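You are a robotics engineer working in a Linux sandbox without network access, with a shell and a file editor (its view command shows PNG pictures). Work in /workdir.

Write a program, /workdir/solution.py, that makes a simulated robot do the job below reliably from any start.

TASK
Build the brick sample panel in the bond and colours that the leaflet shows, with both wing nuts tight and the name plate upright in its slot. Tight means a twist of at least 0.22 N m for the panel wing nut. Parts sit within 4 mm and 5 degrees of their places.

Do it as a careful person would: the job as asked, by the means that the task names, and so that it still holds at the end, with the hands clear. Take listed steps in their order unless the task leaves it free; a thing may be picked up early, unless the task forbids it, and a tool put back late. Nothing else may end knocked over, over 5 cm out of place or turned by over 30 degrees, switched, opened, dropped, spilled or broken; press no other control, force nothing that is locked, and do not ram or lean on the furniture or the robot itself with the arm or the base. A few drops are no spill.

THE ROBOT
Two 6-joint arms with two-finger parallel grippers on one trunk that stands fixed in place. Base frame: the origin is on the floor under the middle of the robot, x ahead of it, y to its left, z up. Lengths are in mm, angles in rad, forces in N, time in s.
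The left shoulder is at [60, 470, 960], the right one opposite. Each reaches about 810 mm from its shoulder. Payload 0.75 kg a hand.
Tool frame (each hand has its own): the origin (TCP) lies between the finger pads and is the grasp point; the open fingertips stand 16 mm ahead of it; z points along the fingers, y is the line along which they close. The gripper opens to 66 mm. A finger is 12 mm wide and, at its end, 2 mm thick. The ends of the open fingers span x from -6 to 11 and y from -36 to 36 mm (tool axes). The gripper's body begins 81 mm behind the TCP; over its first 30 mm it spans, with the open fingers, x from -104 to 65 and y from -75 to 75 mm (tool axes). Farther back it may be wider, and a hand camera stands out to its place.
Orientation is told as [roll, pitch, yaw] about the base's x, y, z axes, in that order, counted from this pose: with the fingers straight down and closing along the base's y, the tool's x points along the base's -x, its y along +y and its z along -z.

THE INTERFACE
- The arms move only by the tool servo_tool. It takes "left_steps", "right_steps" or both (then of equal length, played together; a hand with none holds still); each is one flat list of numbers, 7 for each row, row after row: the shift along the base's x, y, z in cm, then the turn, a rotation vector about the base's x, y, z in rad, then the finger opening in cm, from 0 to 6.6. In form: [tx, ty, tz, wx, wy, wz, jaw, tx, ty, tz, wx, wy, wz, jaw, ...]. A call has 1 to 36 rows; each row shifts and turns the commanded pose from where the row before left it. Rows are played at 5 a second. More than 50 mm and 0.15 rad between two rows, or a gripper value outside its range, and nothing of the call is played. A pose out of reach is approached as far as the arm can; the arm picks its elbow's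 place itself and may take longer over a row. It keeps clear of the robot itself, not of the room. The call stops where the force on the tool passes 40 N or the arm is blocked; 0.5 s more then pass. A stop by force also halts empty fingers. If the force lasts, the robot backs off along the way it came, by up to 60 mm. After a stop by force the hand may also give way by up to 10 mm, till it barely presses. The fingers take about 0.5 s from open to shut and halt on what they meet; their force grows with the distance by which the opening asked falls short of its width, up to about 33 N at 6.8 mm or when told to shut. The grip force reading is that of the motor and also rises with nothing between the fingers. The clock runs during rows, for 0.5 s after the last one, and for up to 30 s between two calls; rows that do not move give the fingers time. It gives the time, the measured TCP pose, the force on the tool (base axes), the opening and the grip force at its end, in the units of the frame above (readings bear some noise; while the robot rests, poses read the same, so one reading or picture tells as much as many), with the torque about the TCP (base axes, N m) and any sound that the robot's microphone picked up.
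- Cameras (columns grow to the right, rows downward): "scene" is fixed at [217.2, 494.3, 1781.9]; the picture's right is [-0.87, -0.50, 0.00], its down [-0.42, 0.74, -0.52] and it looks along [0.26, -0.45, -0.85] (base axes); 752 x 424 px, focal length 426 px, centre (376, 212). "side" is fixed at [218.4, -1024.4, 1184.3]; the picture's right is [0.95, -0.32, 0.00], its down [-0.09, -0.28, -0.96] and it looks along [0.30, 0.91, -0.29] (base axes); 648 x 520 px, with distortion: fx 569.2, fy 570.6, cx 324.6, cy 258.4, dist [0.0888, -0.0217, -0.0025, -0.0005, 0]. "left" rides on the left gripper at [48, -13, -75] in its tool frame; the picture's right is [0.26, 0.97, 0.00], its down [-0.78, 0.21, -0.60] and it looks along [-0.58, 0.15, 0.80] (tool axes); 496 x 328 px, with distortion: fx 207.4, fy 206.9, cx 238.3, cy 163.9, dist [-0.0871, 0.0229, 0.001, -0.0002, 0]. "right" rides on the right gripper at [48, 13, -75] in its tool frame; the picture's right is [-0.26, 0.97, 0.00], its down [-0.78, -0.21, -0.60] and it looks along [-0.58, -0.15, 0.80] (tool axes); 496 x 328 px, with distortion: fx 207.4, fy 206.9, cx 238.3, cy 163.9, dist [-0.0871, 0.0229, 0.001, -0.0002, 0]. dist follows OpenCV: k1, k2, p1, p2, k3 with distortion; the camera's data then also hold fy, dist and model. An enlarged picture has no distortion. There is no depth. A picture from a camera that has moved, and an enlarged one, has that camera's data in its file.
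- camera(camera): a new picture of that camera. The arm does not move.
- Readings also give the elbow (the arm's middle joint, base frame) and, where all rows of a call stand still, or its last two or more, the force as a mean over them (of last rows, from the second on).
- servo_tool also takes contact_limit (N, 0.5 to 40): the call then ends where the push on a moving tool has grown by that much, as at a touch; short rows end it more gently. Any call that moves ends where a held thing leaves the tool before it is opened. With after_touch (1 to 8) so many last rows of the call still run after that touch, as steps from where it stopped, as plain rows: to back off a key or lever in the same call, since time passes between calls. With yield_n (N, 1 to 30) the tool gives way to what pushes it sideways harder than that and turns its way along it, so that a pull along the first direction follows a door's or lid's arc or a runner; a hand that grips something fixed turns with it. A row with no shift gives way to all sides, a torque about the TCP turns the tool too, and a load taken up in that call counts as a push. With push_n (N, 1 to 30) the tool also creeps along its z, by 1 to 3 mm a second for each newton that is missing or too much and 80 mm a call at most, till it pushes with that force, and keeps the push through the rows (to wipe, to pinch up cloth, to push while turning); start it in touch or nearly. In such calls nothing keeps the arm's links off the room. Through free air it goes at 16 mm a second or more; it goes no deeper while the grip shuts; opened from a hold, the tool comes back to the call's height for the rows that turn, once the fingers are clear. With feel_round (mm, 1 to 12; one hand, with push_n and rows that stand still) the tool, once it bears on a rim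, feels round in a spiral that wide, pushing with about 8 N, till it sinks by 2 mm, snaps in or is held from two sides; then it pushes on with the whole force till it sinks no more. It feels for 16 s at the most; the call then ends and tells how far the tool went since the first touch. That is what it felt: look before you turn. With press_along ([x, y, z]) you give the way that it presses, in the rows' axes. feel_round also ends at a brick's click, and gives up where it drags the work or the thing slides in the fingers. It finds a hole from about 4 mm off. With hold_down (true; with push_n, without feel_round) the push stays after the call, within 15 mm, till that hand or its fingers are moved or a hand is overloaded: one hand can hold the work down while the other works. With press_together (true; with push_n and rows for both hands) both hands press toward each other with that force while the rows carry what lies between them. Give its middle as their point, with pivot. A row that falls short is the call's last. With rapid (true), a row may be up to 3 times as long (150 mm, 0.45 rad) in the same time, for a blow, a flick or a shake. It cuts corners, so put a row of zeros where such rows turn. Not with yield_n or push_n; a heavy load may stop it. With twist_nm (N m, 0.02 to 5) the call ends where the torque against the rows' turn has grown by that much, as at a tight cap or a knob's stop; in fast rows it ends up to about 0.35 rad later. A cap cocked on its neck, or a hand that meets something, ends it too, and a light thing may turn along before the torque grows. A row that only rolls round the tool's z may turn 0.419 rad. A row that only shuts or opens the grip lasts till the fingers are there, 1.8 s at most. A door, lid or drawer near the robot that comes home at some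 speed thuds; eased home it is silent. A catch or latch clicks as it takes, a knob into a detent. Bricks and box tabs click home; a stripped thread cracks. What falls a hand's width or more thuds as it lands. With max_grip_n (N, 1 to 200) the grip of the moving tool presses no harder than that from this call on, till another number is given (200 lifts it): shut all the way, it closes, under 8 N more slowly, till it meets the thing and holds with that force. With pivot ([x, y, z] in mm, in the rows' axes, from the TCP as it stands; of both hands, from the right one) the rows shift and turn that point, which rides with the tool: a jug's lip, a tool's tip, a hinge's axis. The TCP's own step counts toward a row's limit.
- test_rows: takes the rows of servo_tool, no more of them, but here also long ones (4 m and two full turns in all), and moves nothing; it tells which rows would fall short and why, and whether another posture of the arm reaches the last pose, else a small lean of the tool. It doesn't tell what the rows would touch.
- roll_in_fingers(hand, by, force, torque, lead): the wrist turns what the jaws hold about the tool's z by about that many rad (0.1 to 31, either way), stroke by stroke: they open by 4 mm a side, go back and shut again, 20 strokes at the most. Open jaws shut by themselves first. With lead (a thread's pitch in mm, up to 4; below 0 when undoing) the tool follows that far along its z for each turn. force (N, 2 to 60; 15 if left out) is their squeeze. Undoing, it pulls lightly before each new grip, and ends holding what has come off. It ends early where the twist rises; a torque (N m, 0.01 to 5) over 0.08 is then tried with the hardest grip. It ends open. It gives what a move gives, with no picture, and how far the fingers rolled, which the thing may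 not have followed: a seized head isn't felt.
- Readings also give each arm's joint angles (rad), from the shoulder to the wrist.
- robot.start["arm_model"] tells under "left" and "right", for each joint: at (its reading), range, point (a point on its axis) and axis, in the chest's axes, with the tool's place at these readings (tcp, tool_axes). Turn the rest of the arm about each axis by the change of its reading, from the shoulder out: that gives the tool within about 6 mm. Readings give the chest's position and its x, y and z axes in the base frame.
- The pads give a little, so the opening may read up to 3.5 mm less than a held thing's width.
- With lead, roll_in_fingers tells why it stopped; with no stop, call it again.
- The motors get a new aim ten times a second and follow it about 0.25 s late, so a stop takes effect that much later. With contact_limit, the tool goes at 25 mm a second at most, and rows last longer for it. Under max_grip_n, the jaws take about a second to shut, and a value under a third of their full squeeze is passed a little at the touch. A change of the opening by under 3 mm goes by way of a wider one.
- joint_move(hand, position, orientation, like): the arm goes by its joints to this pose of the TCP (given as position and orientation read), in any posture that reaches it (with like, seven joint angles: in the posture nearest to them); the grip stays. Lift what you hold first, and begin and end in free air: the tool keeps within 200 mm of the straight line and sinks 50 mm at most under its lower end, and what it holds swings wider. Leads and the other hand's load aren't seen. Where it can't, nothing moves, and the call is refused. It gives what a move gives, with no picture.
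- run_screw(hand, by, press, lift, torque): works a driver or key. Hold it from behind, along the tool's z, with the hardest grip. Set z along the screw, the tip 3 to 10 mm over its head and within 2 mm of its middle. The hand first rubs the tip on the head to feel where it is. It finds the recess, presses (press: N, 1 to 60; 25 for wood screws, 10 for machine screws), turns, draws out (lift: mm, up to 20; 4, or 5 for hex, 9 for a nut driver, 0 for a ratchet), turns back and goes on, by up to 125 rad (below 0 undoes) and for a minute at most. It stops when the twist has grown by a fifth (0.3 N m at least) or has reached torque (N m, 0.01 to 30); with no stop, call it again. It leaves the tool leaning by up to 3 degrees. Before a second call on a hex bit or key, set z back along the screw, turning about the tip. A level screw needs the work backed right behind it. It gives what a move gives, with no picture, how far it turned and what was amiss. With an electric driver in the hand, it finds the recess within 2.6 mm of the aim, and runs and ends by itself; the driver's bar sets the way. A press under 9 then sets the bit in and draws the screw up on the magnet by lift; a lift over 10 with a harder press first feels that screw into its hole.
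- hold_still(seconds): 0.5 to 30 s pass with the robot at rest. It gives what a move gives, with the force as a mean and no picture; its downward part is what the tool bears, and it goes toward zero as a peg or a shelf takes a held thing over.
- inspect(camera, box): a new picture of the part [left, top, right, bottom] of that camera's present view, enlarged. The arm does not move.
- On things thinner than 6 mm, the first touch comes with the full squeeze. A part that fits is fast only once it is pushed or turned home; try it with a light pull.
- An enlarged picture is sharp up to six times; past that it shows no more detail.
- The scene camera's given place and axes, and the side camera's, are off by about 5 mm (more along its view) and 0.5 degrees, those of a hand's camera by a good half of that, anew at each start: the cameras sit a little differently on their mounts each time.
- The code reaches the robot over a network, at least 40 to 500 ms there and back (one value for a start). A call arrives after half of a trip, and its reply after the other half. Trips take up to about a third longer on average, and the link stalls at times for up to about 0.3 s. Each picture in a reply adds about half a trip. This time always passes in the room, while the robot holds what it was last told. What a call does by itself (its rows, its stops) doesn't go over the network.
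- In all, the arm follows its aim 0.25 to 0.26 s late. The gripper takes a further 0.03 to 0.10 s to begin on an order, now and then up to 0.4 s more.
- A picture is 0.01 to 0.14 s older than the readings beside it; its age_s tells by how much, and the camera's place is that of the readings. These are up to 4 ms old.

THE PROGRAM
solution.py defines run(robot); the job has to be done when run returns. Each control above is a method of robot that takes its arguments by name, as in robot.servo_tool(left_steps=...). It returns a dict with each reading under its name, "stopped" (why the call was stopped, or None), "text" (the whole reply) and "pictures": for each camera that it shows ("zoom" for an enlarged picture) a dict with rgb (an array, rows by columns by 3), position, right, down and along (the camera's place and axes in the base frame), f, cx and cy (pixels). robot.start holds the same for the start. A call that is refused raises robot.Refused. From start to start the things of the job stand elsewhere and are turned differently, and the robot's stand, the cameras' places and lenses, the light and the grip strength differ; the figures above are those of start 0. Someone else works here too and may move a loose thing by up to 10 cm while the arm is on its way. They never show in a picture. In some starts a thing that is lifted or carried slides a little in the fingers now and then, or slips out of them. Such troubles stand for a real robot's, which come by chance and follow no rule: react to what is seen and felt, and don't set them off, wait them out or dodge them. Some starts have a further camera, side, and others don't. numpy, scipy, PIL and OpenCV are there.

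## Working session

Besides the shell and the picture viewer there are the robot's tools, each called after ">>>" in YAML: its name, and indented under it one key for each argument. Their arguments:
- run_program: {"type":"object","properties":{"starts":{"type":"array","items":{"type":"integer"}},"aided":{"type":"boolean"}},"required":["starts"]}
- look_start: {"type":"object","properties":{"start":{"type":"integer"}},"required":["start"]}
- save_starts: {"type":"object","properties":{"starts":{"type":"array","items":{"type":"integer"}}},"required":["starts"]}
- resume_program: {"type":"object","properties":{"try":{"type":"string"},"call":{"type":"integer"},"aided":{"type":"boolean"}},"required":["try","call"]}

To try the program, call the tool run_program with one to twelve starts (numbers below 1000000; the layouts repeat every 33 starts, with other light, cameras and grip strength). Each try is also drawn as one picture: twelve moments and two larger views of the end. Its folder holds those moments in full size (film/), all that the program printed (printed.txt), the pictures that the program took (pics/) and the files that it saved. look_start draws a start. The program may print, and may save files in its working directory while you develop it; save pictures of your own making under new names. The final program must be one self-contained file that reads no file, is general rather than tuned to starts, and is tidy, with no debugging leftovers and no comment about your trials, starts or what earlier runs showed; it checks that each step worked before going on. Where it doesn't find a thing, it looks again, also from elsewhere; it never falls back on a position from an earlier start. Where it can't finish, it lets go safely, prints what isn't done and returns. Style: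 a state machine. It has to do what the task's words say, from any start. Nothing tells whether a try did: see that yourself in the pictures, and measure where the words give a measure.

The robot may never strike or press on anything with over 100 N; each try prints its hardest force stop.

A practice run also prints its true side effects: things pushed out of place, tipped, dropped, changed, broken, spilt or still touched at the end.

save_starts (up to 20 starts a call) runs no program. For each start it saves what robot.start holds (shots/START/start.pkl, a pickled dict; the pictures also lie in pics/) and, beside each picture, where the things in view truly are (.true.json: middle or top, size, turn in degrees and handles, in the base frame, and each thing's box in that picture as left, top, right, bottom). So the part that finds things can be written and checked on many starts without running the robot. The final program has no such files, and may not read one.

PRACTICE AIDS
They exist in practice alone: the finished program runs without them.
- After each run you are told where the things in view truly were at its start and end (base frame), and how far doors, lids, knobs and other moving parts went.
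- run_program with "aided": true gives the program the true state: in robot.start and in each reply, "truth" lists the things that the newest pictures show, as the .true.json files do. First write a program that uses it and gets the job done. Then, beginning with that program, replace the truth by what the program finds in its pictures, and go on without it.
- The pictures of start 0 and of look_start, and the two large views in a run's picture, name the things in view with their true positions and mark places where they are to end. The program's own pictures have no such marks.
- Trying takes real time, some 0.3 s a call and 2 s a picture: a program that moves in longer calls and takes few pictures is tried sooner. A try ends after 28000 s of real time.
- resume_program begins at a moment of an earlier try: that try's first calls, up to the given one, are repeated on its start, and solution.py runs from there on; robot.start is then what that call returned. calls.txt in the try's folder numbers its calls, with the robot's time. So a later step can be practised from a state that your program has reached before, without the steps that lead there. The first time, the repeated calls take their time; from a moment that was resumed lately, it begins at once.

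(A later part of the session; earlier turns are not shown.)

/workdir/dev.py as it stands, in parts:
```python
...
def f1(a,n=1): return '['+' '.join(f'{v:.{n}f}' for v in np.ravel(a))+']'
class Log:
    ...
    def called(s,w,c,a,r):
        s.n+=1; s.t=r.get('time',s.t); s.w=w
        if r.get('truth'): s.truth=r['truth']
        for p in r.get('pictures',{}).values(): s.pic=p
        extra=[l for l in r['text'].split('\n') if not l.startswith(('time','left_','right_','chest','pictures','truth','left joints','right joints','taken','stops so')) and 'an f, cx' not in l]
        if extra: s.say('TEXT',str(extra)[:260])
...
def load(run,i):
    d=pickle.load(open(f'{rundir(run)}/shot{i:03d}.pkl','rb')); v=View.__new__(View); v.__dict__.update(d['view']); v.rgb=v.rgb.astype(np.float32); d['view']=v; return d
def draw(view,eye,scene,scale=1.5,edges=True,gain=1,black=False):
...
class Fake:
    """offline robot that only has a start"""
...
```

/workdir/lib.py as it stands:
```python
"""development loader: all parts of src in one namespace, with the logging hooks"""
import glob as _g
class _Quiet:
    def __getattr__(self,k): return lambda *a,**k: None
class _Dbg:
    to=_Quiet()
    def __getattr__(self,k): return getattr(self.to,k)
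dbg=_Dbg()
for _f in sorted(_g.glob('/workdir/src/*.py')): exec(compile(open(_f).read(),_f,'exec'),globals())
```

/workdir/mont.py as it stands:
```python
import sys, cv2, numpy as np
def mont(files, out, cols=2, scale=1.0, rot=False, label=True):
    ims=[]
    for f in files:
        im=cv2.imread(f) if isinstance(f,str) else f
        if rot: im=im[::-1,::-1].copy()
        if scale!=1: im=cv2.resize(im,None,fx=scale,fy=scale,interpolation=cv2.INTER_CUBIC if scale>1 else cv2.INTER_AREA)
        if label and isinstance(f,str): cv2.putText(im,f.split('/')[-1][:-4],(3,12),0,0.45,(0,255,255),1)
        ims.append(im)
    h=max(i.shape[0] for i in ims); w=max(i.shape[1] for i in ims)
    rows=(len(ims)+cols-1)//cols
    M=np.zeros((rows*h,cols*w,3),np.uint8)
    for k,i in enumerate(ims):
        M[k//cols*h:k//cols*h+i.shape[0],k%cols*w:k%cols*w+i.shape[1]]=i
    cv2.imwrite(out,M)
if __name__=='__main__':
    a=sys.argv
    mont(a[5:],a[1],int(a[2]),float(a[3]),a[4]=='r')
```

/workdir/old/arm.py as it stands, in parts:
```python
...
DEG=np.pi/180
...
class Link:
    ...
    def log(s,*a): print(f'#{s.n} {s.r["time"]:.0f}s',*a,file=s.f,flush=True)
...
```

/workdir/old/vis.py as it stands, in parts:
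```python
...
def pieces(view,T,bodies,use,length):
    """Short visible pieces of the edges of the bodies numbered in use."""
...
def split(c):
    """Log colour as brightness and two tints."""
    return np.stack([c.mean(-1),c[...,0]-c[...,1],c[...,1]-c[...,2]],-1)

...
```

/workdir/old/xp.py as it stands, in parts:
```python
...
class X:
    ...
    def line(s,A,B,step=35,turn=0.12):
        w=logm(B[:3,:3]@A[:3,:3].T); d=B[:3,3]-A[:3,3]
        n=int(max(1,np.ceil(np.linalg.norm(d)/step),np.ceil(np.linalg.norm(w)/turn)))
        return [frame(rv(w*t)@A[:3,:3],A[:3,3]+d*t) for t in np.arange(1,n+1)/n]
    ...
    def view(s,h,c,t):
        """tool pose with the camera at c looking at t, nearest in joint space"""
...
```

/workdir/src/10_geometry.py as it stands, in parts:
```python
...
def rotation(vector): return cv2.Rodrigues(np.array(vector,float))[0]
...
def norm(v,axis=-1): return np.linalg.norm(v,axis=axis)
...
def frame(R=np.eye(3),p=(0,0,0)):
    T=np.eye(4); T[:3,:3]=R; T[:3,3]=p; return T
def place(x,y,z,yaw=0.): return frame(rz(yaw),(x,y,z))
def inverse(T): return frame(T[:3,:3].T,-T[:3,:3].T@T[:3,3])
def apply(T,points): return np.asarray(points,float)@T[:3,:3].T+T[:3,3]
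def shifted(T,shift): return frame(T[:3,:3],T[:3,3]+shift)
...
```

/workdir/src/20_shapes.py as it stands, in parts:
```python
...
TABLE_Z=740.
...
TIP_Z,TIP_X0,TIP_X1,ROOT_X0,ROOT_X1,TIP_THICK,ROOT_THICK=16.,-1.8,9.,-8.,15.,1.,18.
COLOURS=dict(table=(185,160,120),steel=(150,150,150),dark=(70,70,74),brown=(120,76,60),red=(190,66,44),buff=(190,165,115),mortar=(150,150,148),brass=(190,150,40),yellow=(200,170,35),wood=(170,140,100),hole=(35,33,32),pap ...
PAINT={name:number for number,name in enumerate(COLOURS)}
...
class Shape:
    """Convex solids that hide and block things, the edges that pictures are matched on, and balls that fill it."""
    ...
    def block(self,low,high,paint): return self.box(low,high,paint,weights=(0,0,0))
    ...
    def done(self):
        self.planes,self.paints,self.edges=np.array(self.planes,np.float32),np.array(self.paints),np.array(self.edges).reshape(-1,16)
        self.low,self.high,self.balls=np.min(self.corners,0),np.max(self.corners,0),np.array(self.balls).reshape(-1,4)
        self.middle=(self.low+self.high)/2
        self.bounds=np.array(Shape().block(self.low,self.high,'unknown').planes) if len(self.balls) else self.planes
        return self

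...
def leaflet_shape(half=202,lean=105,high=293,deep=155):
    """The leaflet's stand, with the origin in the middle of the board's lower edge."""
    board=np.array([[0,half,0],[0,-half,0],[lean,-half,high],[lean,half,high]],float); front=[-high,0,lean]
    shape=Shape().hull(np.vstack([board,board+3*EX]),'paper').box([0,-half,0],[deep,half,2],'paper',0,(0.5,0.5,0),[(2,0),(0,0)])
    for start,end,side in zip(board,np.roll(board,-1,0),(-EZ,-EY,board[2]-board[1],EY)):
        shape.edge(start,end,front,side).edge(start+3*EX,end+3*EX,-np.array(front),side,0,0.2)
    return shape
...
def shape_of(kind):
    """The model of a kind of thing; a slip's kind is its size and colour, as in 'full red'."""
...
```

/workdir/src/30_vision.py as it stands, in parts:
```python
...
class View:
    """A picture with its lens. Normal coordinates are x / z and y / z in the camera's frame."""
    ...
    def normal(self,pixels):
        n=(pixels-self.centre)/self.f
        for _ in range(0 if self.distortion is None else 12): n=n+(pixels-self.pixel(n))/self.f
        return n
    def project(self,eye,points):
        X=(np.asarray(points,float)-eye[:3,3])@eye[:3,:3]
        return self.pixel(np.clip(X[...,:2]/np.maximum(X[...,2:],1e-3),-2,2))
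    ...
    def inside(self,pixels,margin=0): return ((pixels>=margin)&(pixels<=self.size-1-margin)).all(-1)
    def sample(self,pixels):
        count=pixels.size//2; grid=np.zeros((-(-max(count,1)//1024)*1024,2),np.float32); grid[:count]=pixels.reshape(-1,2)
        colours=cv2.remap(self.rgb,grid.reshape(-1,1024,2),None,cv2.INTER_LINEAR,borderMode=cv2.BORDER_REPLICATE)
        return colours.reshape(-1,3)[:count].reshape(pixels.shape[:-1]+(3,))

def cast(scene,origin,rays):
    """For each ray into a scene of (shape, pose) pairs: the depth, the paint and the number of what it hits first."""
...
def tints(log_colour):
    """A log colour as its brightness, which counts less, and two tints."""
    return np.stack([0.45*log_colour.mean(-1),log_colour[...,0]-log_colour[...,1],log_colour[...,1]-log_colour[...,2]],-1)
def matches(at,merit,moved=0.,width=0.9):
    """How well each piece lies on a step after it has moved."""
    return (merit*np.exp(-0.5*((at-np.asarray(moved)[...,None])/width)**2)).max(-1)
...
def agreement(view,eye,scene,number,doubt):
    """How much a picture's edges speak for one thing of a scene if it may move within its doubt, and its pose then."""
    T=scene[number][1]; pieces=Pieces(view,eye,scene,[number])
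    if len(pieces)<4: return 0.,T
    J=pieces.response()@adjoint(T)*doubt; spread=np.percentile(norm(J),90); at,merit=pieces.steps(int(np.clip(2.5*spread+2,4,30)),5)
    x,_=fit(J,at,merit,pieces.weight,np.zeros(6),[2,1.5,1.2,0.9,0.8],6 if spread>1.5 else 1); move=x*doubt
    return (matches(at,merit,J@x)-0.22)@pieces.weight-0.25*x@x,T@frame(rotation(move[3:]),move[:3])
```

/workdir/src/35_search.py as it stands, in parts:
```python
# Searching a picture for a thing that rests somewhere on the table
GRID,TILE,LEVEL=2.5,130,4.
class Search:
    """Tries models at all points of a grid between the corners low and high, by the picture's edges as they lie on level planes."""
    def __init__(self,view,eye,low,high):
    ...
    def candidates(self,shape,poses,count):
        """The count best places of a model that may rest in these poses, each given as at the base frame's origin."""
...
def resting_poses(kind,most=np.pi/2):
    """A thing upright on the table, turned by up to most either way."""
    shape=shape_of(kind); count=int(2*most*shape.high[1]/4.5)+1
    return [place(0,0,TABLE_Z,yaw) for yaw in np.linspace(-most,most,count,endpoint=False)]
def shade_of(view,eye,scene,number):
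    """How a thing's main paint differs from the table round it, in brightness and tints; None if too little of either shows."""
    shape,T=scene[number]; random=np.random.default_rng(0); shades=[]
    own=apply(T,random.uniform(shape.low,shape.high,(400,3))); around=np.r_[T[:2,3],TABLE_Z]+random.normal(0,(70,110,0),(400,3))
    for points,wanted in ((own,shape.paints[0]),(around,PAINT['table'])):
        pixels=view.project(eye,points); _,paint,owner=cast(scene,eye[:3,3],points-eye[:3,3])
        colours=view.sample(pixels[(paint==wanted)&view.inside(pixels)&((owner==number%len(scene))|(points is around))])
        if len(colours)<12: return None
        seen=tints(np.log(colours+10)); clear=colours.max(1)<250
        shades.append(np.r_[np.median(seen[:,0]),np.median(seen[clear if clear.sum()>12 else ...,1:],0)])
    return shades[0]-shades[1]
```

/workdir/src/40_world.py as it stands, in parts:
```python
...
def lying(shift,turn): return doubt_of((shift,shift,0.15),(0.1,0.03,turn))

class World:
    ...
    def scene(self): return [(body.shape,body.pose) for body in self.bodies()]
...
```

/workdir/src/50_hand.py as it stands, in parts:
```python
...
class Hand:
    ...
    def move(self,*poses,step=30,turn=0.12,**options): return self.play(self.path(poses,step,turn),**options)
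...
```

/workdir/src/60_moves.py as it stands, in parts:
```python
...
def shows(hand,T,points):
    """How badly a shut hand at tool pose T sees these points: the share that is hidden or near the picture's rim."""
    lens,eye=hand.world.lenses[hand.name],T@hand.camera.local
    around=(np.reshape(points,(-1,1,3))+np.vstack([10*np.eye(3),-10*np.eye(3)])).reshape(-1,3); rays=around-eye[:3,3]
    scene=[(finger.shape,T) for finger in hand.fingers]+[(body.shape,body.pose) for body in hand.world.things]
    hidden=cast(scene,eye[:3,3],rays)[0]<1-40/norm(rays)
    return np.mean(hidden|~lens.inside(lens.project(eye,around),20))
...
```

View /workdir/v/a.png

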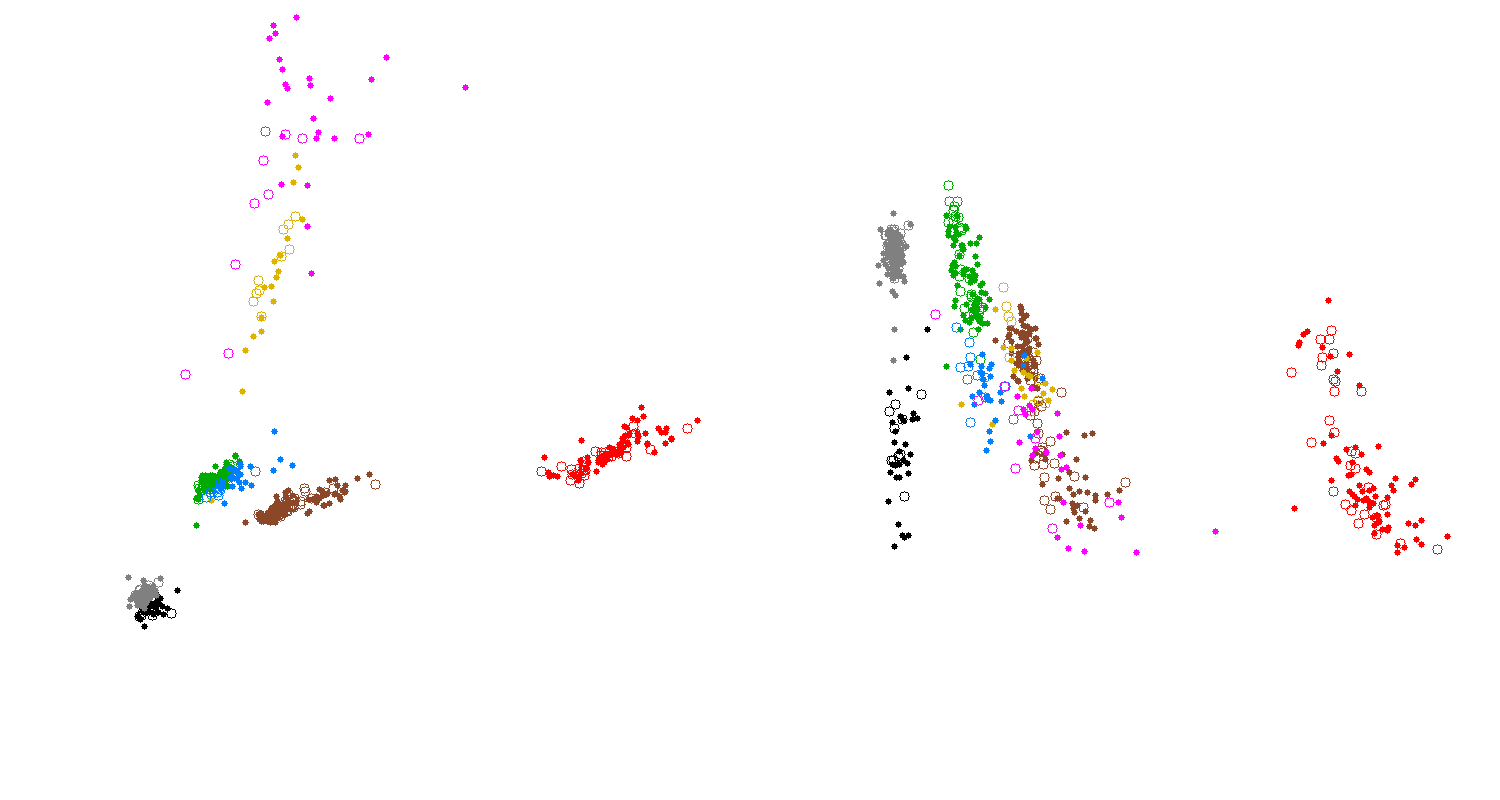

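```bash
cd /workdir; python3 - <<'E'
p='src/35_search.py'; s=open(p).read()
s=s[:s.index("def shade_of")]+'''def hue_of(view,eye,scene,number):
    """The name of the hue by which a thing's main paint differs from the table round it; None if too little of either shows."""
    shape,T=scene[number]; random=np.random.default_rng(0); hues=[]
    own=apply(T,random.uniform(shape.low,shape.high,(400,3))); around=np.r_[T[:2,3],TABLE_Z]+random.normal(0,(70,110,0),(400,3))
    for points,wanted in ((own,shape.paints[0]),(around,PAINT['table'])):
        pixels=view.project(eye,points); _,paint,owner=cast(scene,eye[:3,3],points-eye[:3,3])
        colours=view.sample(pixels[(paint==wanted)&view.inside(pixels)&((owner==number%len(scene))|(points is around))])
        if len(colours)<12: return None
        clear=colours[colours.max(1)<250]; hues.append(np.median(tints(np.log((clear if len(clear)>12 else colours)+10))[:,1:],0))
    return min(HUES,key=lambda name:norm(hues[0]-hues[1]-HUES[name]))
'''
s=s.replace("GRID,TILE,LEVEL=2.5,130,4.\n","GRID,TILE,LEVEL=2.5,130,4.\nHUES=dict(table=(0,-0.01),buff=(0.03,0.07),brown=(0.15,0.02),red=(0.62,0.12),grey=(-0.09,-0.16),yellow=(0.08,0.3))\n")
open(p,'w').write(s)
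p='src/30_vision.py'; s=open(p).read()
s=s.replace('''    """How much a picture's edges speak for one thing of a scene if it may move within its doubt, and its pose then."""''','''    """How much a picture speaks for one thing of a scene that may move within its doubt, its mean match, and its pose then."""''')
s=s.replace("if len(pieces)<4: return 0.,T","if len(pieces)<4: return 0.,0.,T")
s=s.replace('''    return (matches(at,merit,J@x)-0.22)@pieces.weight-0.25*x@x,T@frame(rotation(move[3:]),move[:3])''','''    match=np.average(matches(at,merit,J@x),weights=pieces.weight)
    return (match-0.22)*pieces.weight.sum()-0.25*x@x,match,T@frame(rotation(move[3:]),move[:3])''')
open(p,'w').write(s)
p='src/20_shapes.py'; s=open(p).read()
s=s.replace("brown=(120,76,60),red=(190,66,44),buff=(190,165,115)","brown=(120,87,63),red=(190,77,49),buff=(195,163,112)")
open(p,'w').write(s)
E
cat > t5.py <<'E'
from dev import *
import sys,collections
from mont import mont
def ld(n,i):
    d=pickle.load(open(f'runs/042_start{n}/shot{i:03d}.pkl','rb')); v=View.__new__(View); v.__dict__.update(d['view']); v.rgb=v.rgb.astype(np.float32); d['view']=v; return d
def overlap(shape,T,scene):
    balls=shape.balls if len(shape.balls) else np.zeros((0,4)); P=apply(T,balls[:,:3])
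    return max([0]+[-(((s.bounds@inverse(S))[:,:,:3]@P.T+(s.bounds@inverse(S))[:,:,3:]).max(1)-balls[:,3]).min() for s,S in scene[1:] if len(balls)])
for n in map(int,sys.argv[1:]):
    e=ld(n,8); v=ld(n,2)['view']; eye=e['eye']; t0=time.time()
    S=Search(v,eye,(320,-570),(820,520)); scene=[(Shape().block([250,-700,715],[900,650,740],'table').done(),np.eye(4))]; print('start',n)
    for kind,fam,most,count,hues in (('base','base',0.5,1,['grey']),('leaflet','leaflet',0.5,1,None),('rail','rail',np.pi/2,4,['grey']),('full buff','full',np.pi/2,6,['buff','brown','red']),('plate','plate',np.pi/2,1,['yellow']),('half buff','half',np.pi/2,4,['buff','red']),('nut','nut',np.pi/2,2,['yellow'])):
        C=S.candidates(shape_of(kind),[shifted(T,5*EZ*(kind=='plate')) for T in resting_poses(kind,most)],5 if fam in('base','leaflet') else 100); out=[]
        doubt=lying(2,np.degrees(2/shape_of(kind).high[1]))
        def rate(T):
            k=kind
            if overlap(shape_of(k),T,scene)>6: return -1,0,T,k
            if hues:
                hue=hue_of(v,eye,scene+[(shape_of(k),T)],-1)
                if hue not in hues: return -1,0,T,k
                if ' ' in k: k=fam+' '+hue
            return *agreement(v,eye,scene+[(shape_of(k),T)],len(scene),doubt),k
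        R=[rate(T) for T in C]
        for j in range(count+2):
            R=sorted([r for r in R if r[0]>0],key=lambda r:-r[0]); R[:12]=[rate(r[2]) for r in R[:12]]; R.sort(key=lambda r:-r[0])
            if not R or R[0][0]<=0: break
            s,m,T,k=R.pop(0); tr=[(norm(T[:2,3]-B[:2,3]),b) for b,B in e['scene'] if b.split()[0]==fam]; err,b=min(tr)
            out.append(f"{'' if j<count else '| '}{s:.0f}/{m:.2f}"+('' if err<5 and b==k else f'!{k[5:]}{f1(T[:2,3],0)}{err:.0f}'))
            if j<count: scene.append((shape_of(k),T)); R=[r for r in R if overlap(shape_of(k),r[2],scene)<=6 and len(shape_of(k).balls)]
            if kind=='plate' and j==0: scene.append((shape_of('holder'),shifted(T,-5*EZ)))
        print('  ',fam,*out,flush=True)
    print(f'  {time.time()-t0:.0f}s'); cv2.imwrite(f'v/m{n}.png',draw(v,eye,scene,1,True,1.3))
E
export OMP_NUM_THREADS=1; (python3 t5.py 1 4 5 6 8 > v/o1 2>&1 & python3 t5.py 9 11 12 14 17 > v/o2 2>&1; wait); cat v/o1 v/o2
```

```text
start 1
   base 84/0.62
   leaflet
   rail 38/0.64 37/0.65 34/0.61 19/0.42![384 2]43
   full 31/0.77 22/0.64 17/0.54!brown[394 292]21 15/0.68 11/0.56 8/0.48 | 7/0.39!brown[504 294]20 | 7/0.40!brown[504 306]25
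   plate 2/0.31
   half 14/0.70 14/0.71 5/0.43 5/0.44 | 1/0.29!buff[544 280]45 | 0/0.22!buff[731 -405]88
   nut 11/0.67![618 383]890 7/0.61
  31s
start 4
   base 79/0.59
   leaflet 5/0.27!et[613 -99]267
   rail 47/0.74 43/0.68 38/0.65 35/0.60
   full 18/0.76 16/0.74 16/0.52 16/0.68 14/0.49 14/0.48 | 4/0.33!buff[422 -48]343 | 2/0.25!buff[804 -344]293
   plate 2/0.33![691 287]12
   half 11/0.73 9/0.53 9/0.52 1/0.26!buff[423 -15]314 | 0/0.23!buff[350 41]319 | 0/0.23!buff[352 95]284
   nut 8/0.58 7/0.59![574 352]850
  31s
start 5
   base 73/0.58
   leaflet 19/0.38!et[644 -336]38
   rail 36/0.65 35/0.61 35/0.61 33/0.62 | 21/0.56![742 -164]256 | 20/0.52![740 -218]288
   full 18/0.78 17/0.56 17/0.75 17/0.54 19/0.58 16/0.68 | 6/0.38!brown[451 -398]22 | 4/0.34!brown[451 -375]22
   plate 9/0.69![639 335]10
   half 12/0.75 8/0.51 8/0.49 4/0.83 | 1/0.26!buff[386 -434]192
   nut 7/0.62![672 292]773 7/0.53
  36s
start 6
   base 102/0.69
   leaflet 1/0.23!et[564 -34]282
   rail 35/0.60 35/0.60 34/0.58 32/0.55
   full 20/0.74 19/0.73 17/0.56 15/0.68 14/0.49 13/0.48 | 3/0.28!buff[344 -424]20 | 2/0.30!brown[465 401]19
   plate 1/0.28
   half 11/0.72 8/0.49 8/0.56 3/0.31!buff[715 -365]156 | 2/0.29!buff[773 -241]214 | 1/0.26!buff[345 -471]217
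   nut 10/0.67 6/0.56![586 359]825
  35s
start 8
   base 68/0.54
   leaflet 17/0.37!et[649 -272]28
   rail 29/0.55 27/0.53 27/0.53 26/0.51 | 17/0.49![736 -100]242 | 17/0.49![737 -83]237
   full 18/0.76 16/0.68 15/0.51 14/0.74 9/0.39 7/0.36
   plate 9/0.69![639 332]7
   half 11/0.73 11/0.71 9/0.55 5/0.41
   nut 9/0.61 8/0.66![580 440]892
  36s
start 9
   base 91/0.64
   leaflet 3/0.25!et[345 137]536
   rail 9/0.55 7/0.62
   full 21/0.71 16/0.64 15/0.51!brown[365 437]36 15/0.62 10/0.51 9/0.50!red[600 239]150 | 9/0.45 | 8/0.68!red[525 263]84
   plate 3/0.36
   half 8/0.69 6/0.48 6/0.53!red[506 329]24 5/0.45 | 5/0.42!buff[330 -331]204 | 3/0.39!buff[553 300]32
   nut 11/0.68![581 458]893 6/0.61
  30s
start 11
   base 90/0.68
   leaflet 6/0.27!et[655 -318]18
   rail 34/0.64 33/0.64 32/0.61 30/0.61 | 12/0.38![674 -305]311 | 10/0.35![673 -324]327
   full 17/0.50 17/0.52 16/0.77 15/0.73 14/0.46 14/0.73 | 6/0.44!brown[520 376]48 | 4/0.38!brown[508 378]37
   plate 2/0.37
   half 11/0.77 9/0.49 9/0.49 7/0.67
   nut 11/0.68 2/0.45![526 426]896
  29s
start 12
   base 70/0.56
   leaflet 24/0.44!et[679 -282]31
   rail 46/0.74 41/0.69 32/0.59 29/0.56
   full 18/0.54 16/0.73 15/0.50 15/0.71 15/0.49 10/0.54
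   plate 5/0.55![643 329]5
   half 10/0.74 10/0.72 8/0.48 4/0.44
   nut 8/0.59 4/0.44![640 422]859
  34s
start 14
   base 46/0.44
   leaflet 1/0.23!et[446 12]375
   rail 35/0.60 34/0.58 25/0.47 14/0.65
   full 29/0.81 21/0.66 20/0.63 14/0.60 9/0.47 6/0.51 | 6/0.34!brown[355 386]20 | 4/0.31!buff[664 -157]284
   plate 4/0.39
   half 15/0.79 15/0.79 5/0.51 5/0.43 | 2/0.31!buff[664 -123]218 | 2/0.30!buff[663 -140]203
   nut 9/0.68 6/0.49![531 424]856
  37s
start 17
   base 84/0.60
   leaflet 13/0.35!et[702 -323]27
   rail 32/0.53 29/0.52 28/0.50 24/0.47
   full 19/0.57 18/0.70 18/0.68 18/0.69 15/0.49 11/0.45 | 4/0.54!red[771 235]266 | 3/0.42!brown[785 248]274
   plate 3/0.38
   half 10/0.68 10/0.57 9/0.52 7/0.70
   nut 10/0.64 6/0.54![654 298]820
  39s
```

```bash
cd /workdir; python3 mont.py v/a.png 3 0.85 n v/m1.png v/m5.png v/m11.png v/m12.png v/m14.png v/m17.png
```

```text
(no output)
```

View /workdir/v/a.png

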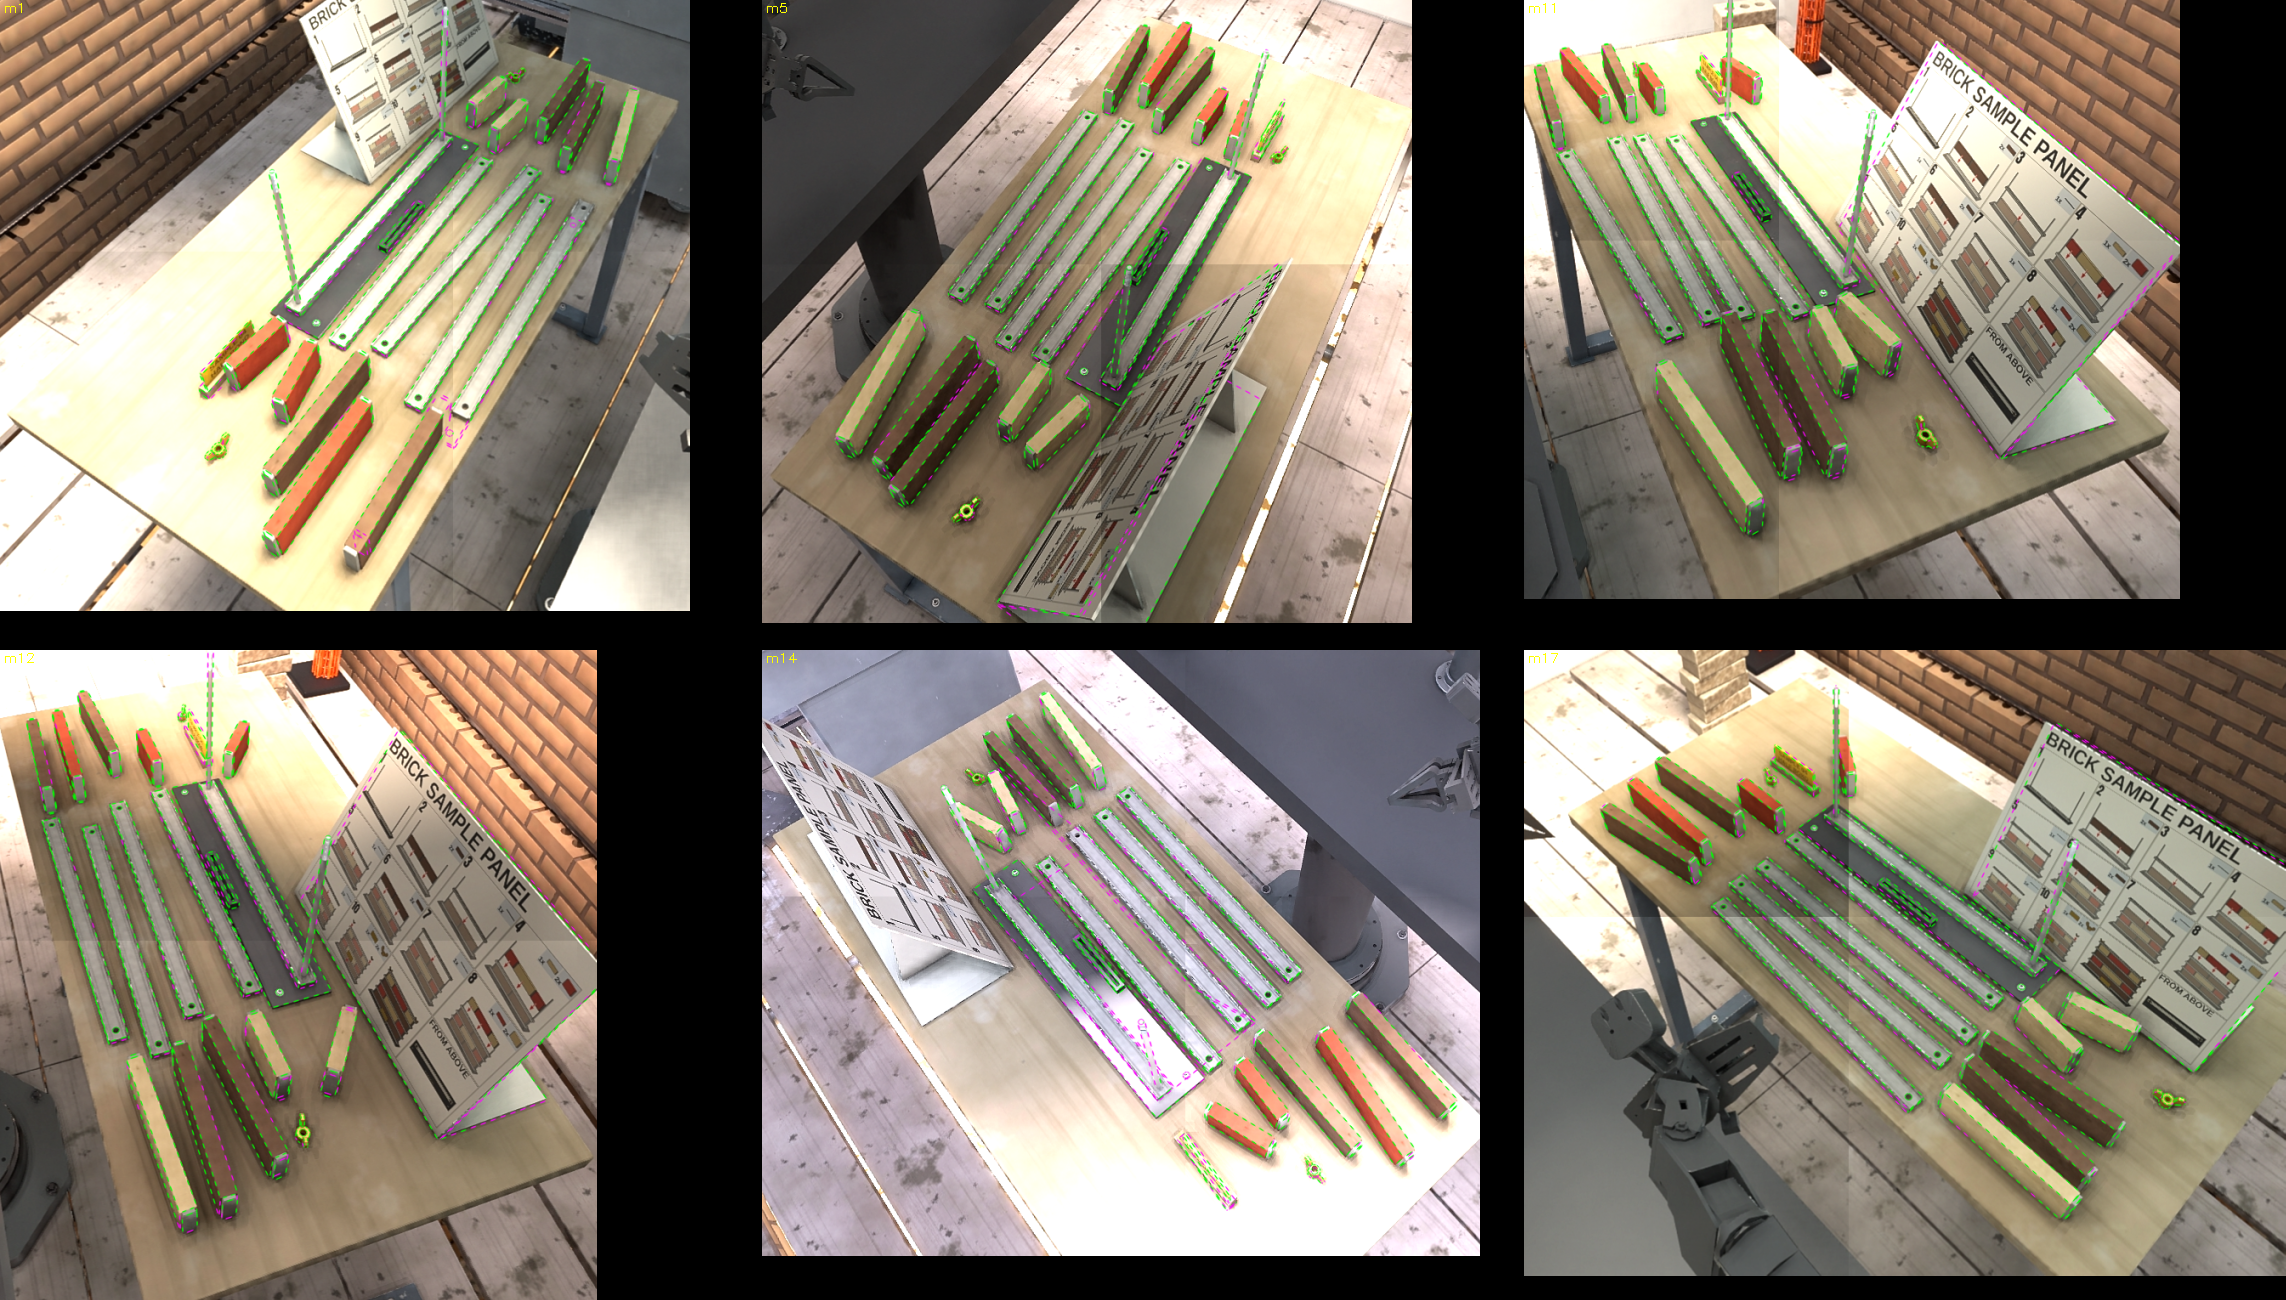

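```bash
cd /workdir; cat > t6.py <<'E'
from dev import *
from mont import mont
ims=[]
for n in (0,1,2,3,4,5,7,10,13,15,16,18,19,17):
    s=Fake(n).start; v=View(s['pictures']['scene']); x,y=np.mgrid[950:200:-3.,700:-750:-3.]
    im=v.sample(v.project(v.told,np.dstack([x,y,0*x+740])))[:,:,::-1].astype(np.uint8).copy()
    for X in (300,850): cv2.line(im,(0,int((950-X)/3)),(600,int((950-X)/3)),(0,255,0),1)
    for Y in (-600,550): cv2.line(im,(int((700-Y)/3),0),(int((700-Y)/3),600),(0,255,0),1)
    cv2.putText(im,str(n),(3,14),0,0.5,(0,255,255),1); ims.append(im)
mont(ims,'v/a.png',4)
E
python3 t6.py; cat > t7.py <<'E'
from dev import *
from scipy.optimize import minimize
def ld(n,i):
    d=pickle.load(open(f'runs/042_start{n}/shot{i:03d}.pkl','rb')); v=View.__new__(View); v.__dict__.update(d['view']); v.rgb=v.rgb.astype(np.float32); d['view']=v; return d
D=[(ld(n,2)['view'],ld(n,8)['eye'],place(x,y,740,a*DEG)) for n,x,y,a in ((5,644,-330,-2),(8,649,-272,-1),(11,655,-318,-1),(12,679,-282,1),(17,702,-323,0),(14,668,-290,-3),(9,665,-258,-5),(6,670,-326,-1))]
def total(p,show=False):
    sh=leaflet_shape(*p).done(); out=[agreement(v,e,[(sh,T)],0,lying(6,1.5)) for v,e,T in D]
    if show: print([f'{o[1]:.2f}'+f1(o[2][:2,3],0) for o in out]); D[:]=[(v,e,o[2]) for (v,e,_),o in zip(D,out)]
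    return sum(o[0] for o in out)
p=np.array([202,105,293,155.])
for it in range(3):
    for j in range(4):
        ds=np.arange(-12,13,3)/(1+it); r=[total(p+d*np.eye(4)[j]) for d in ds]; p[j]+=ds[np.argmax(r)]; print(j,p,f1(np.array(r),0),flush=True)
    total(p,True)
E
OMP_NUM_THREADS=1 python3 t7.py
```

```text
0 [208. 105. 293. 155.] [51 69 66 74 69 68 74 64 49]
1 [208. 114. 293. 155.] [45 32 55 90 74 72 75 101 91]
2 [208. 114. 281. 155.] [139 117 119 105 101 97 82 79 67]
3 [208. 114. 281. 155.] [128 128 127 130 139 137 135 127 125]
['0.43[643 -326]', '0.43[649 -271]', '0.37[660 -309]', '0.42[680 -273]', '0.40[701 -318]', '0.36[662 -299]', '0.44[675 -263]', '0.29[668 -325]']
0 [211. 114. 281. 155.] [158 156 156 158 148 159 175 175 147]
1 [211. 114. 281. 155.] [94 122 145 163 175 153 132 113 92]
2 [211.  114.  282.5 155. ] [133 145 152 157 175 176 160 157 148]
3 [211.  114.  282.5 156.5] [169 169 169 169 176 184 179 179 175]
['0.53[643 -323]', '0.48[649 -269]', '0.40[660 -306]', '0.45[679 -270]', '0.45[701 -314]', '0.38[660 -302]', '0.45[675 -266]', '0.37[665 -331]']
0 [211.  114.  282.5 156.5] [160 158 158 179 190 177 172 155 148]
1 [211.  114.  282.5 156.5] [140 150 147 187 190 159 141 156 139]
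2 [211.  114.  281.5 156.5] [172 174 181 195 190 171 165 158 148]
3 [211.  114.  281.5 156.5] [178 178 178 188 195 189 184 184 182]
['0.52[643 -323]', '0.51[649 -269]', '0.40[660 -305]', '0.46[679 -270]', '0.48[701 -314]', '0.39[660 -303]', '0.48[675 -267]', '0.35[665 -331]']
```

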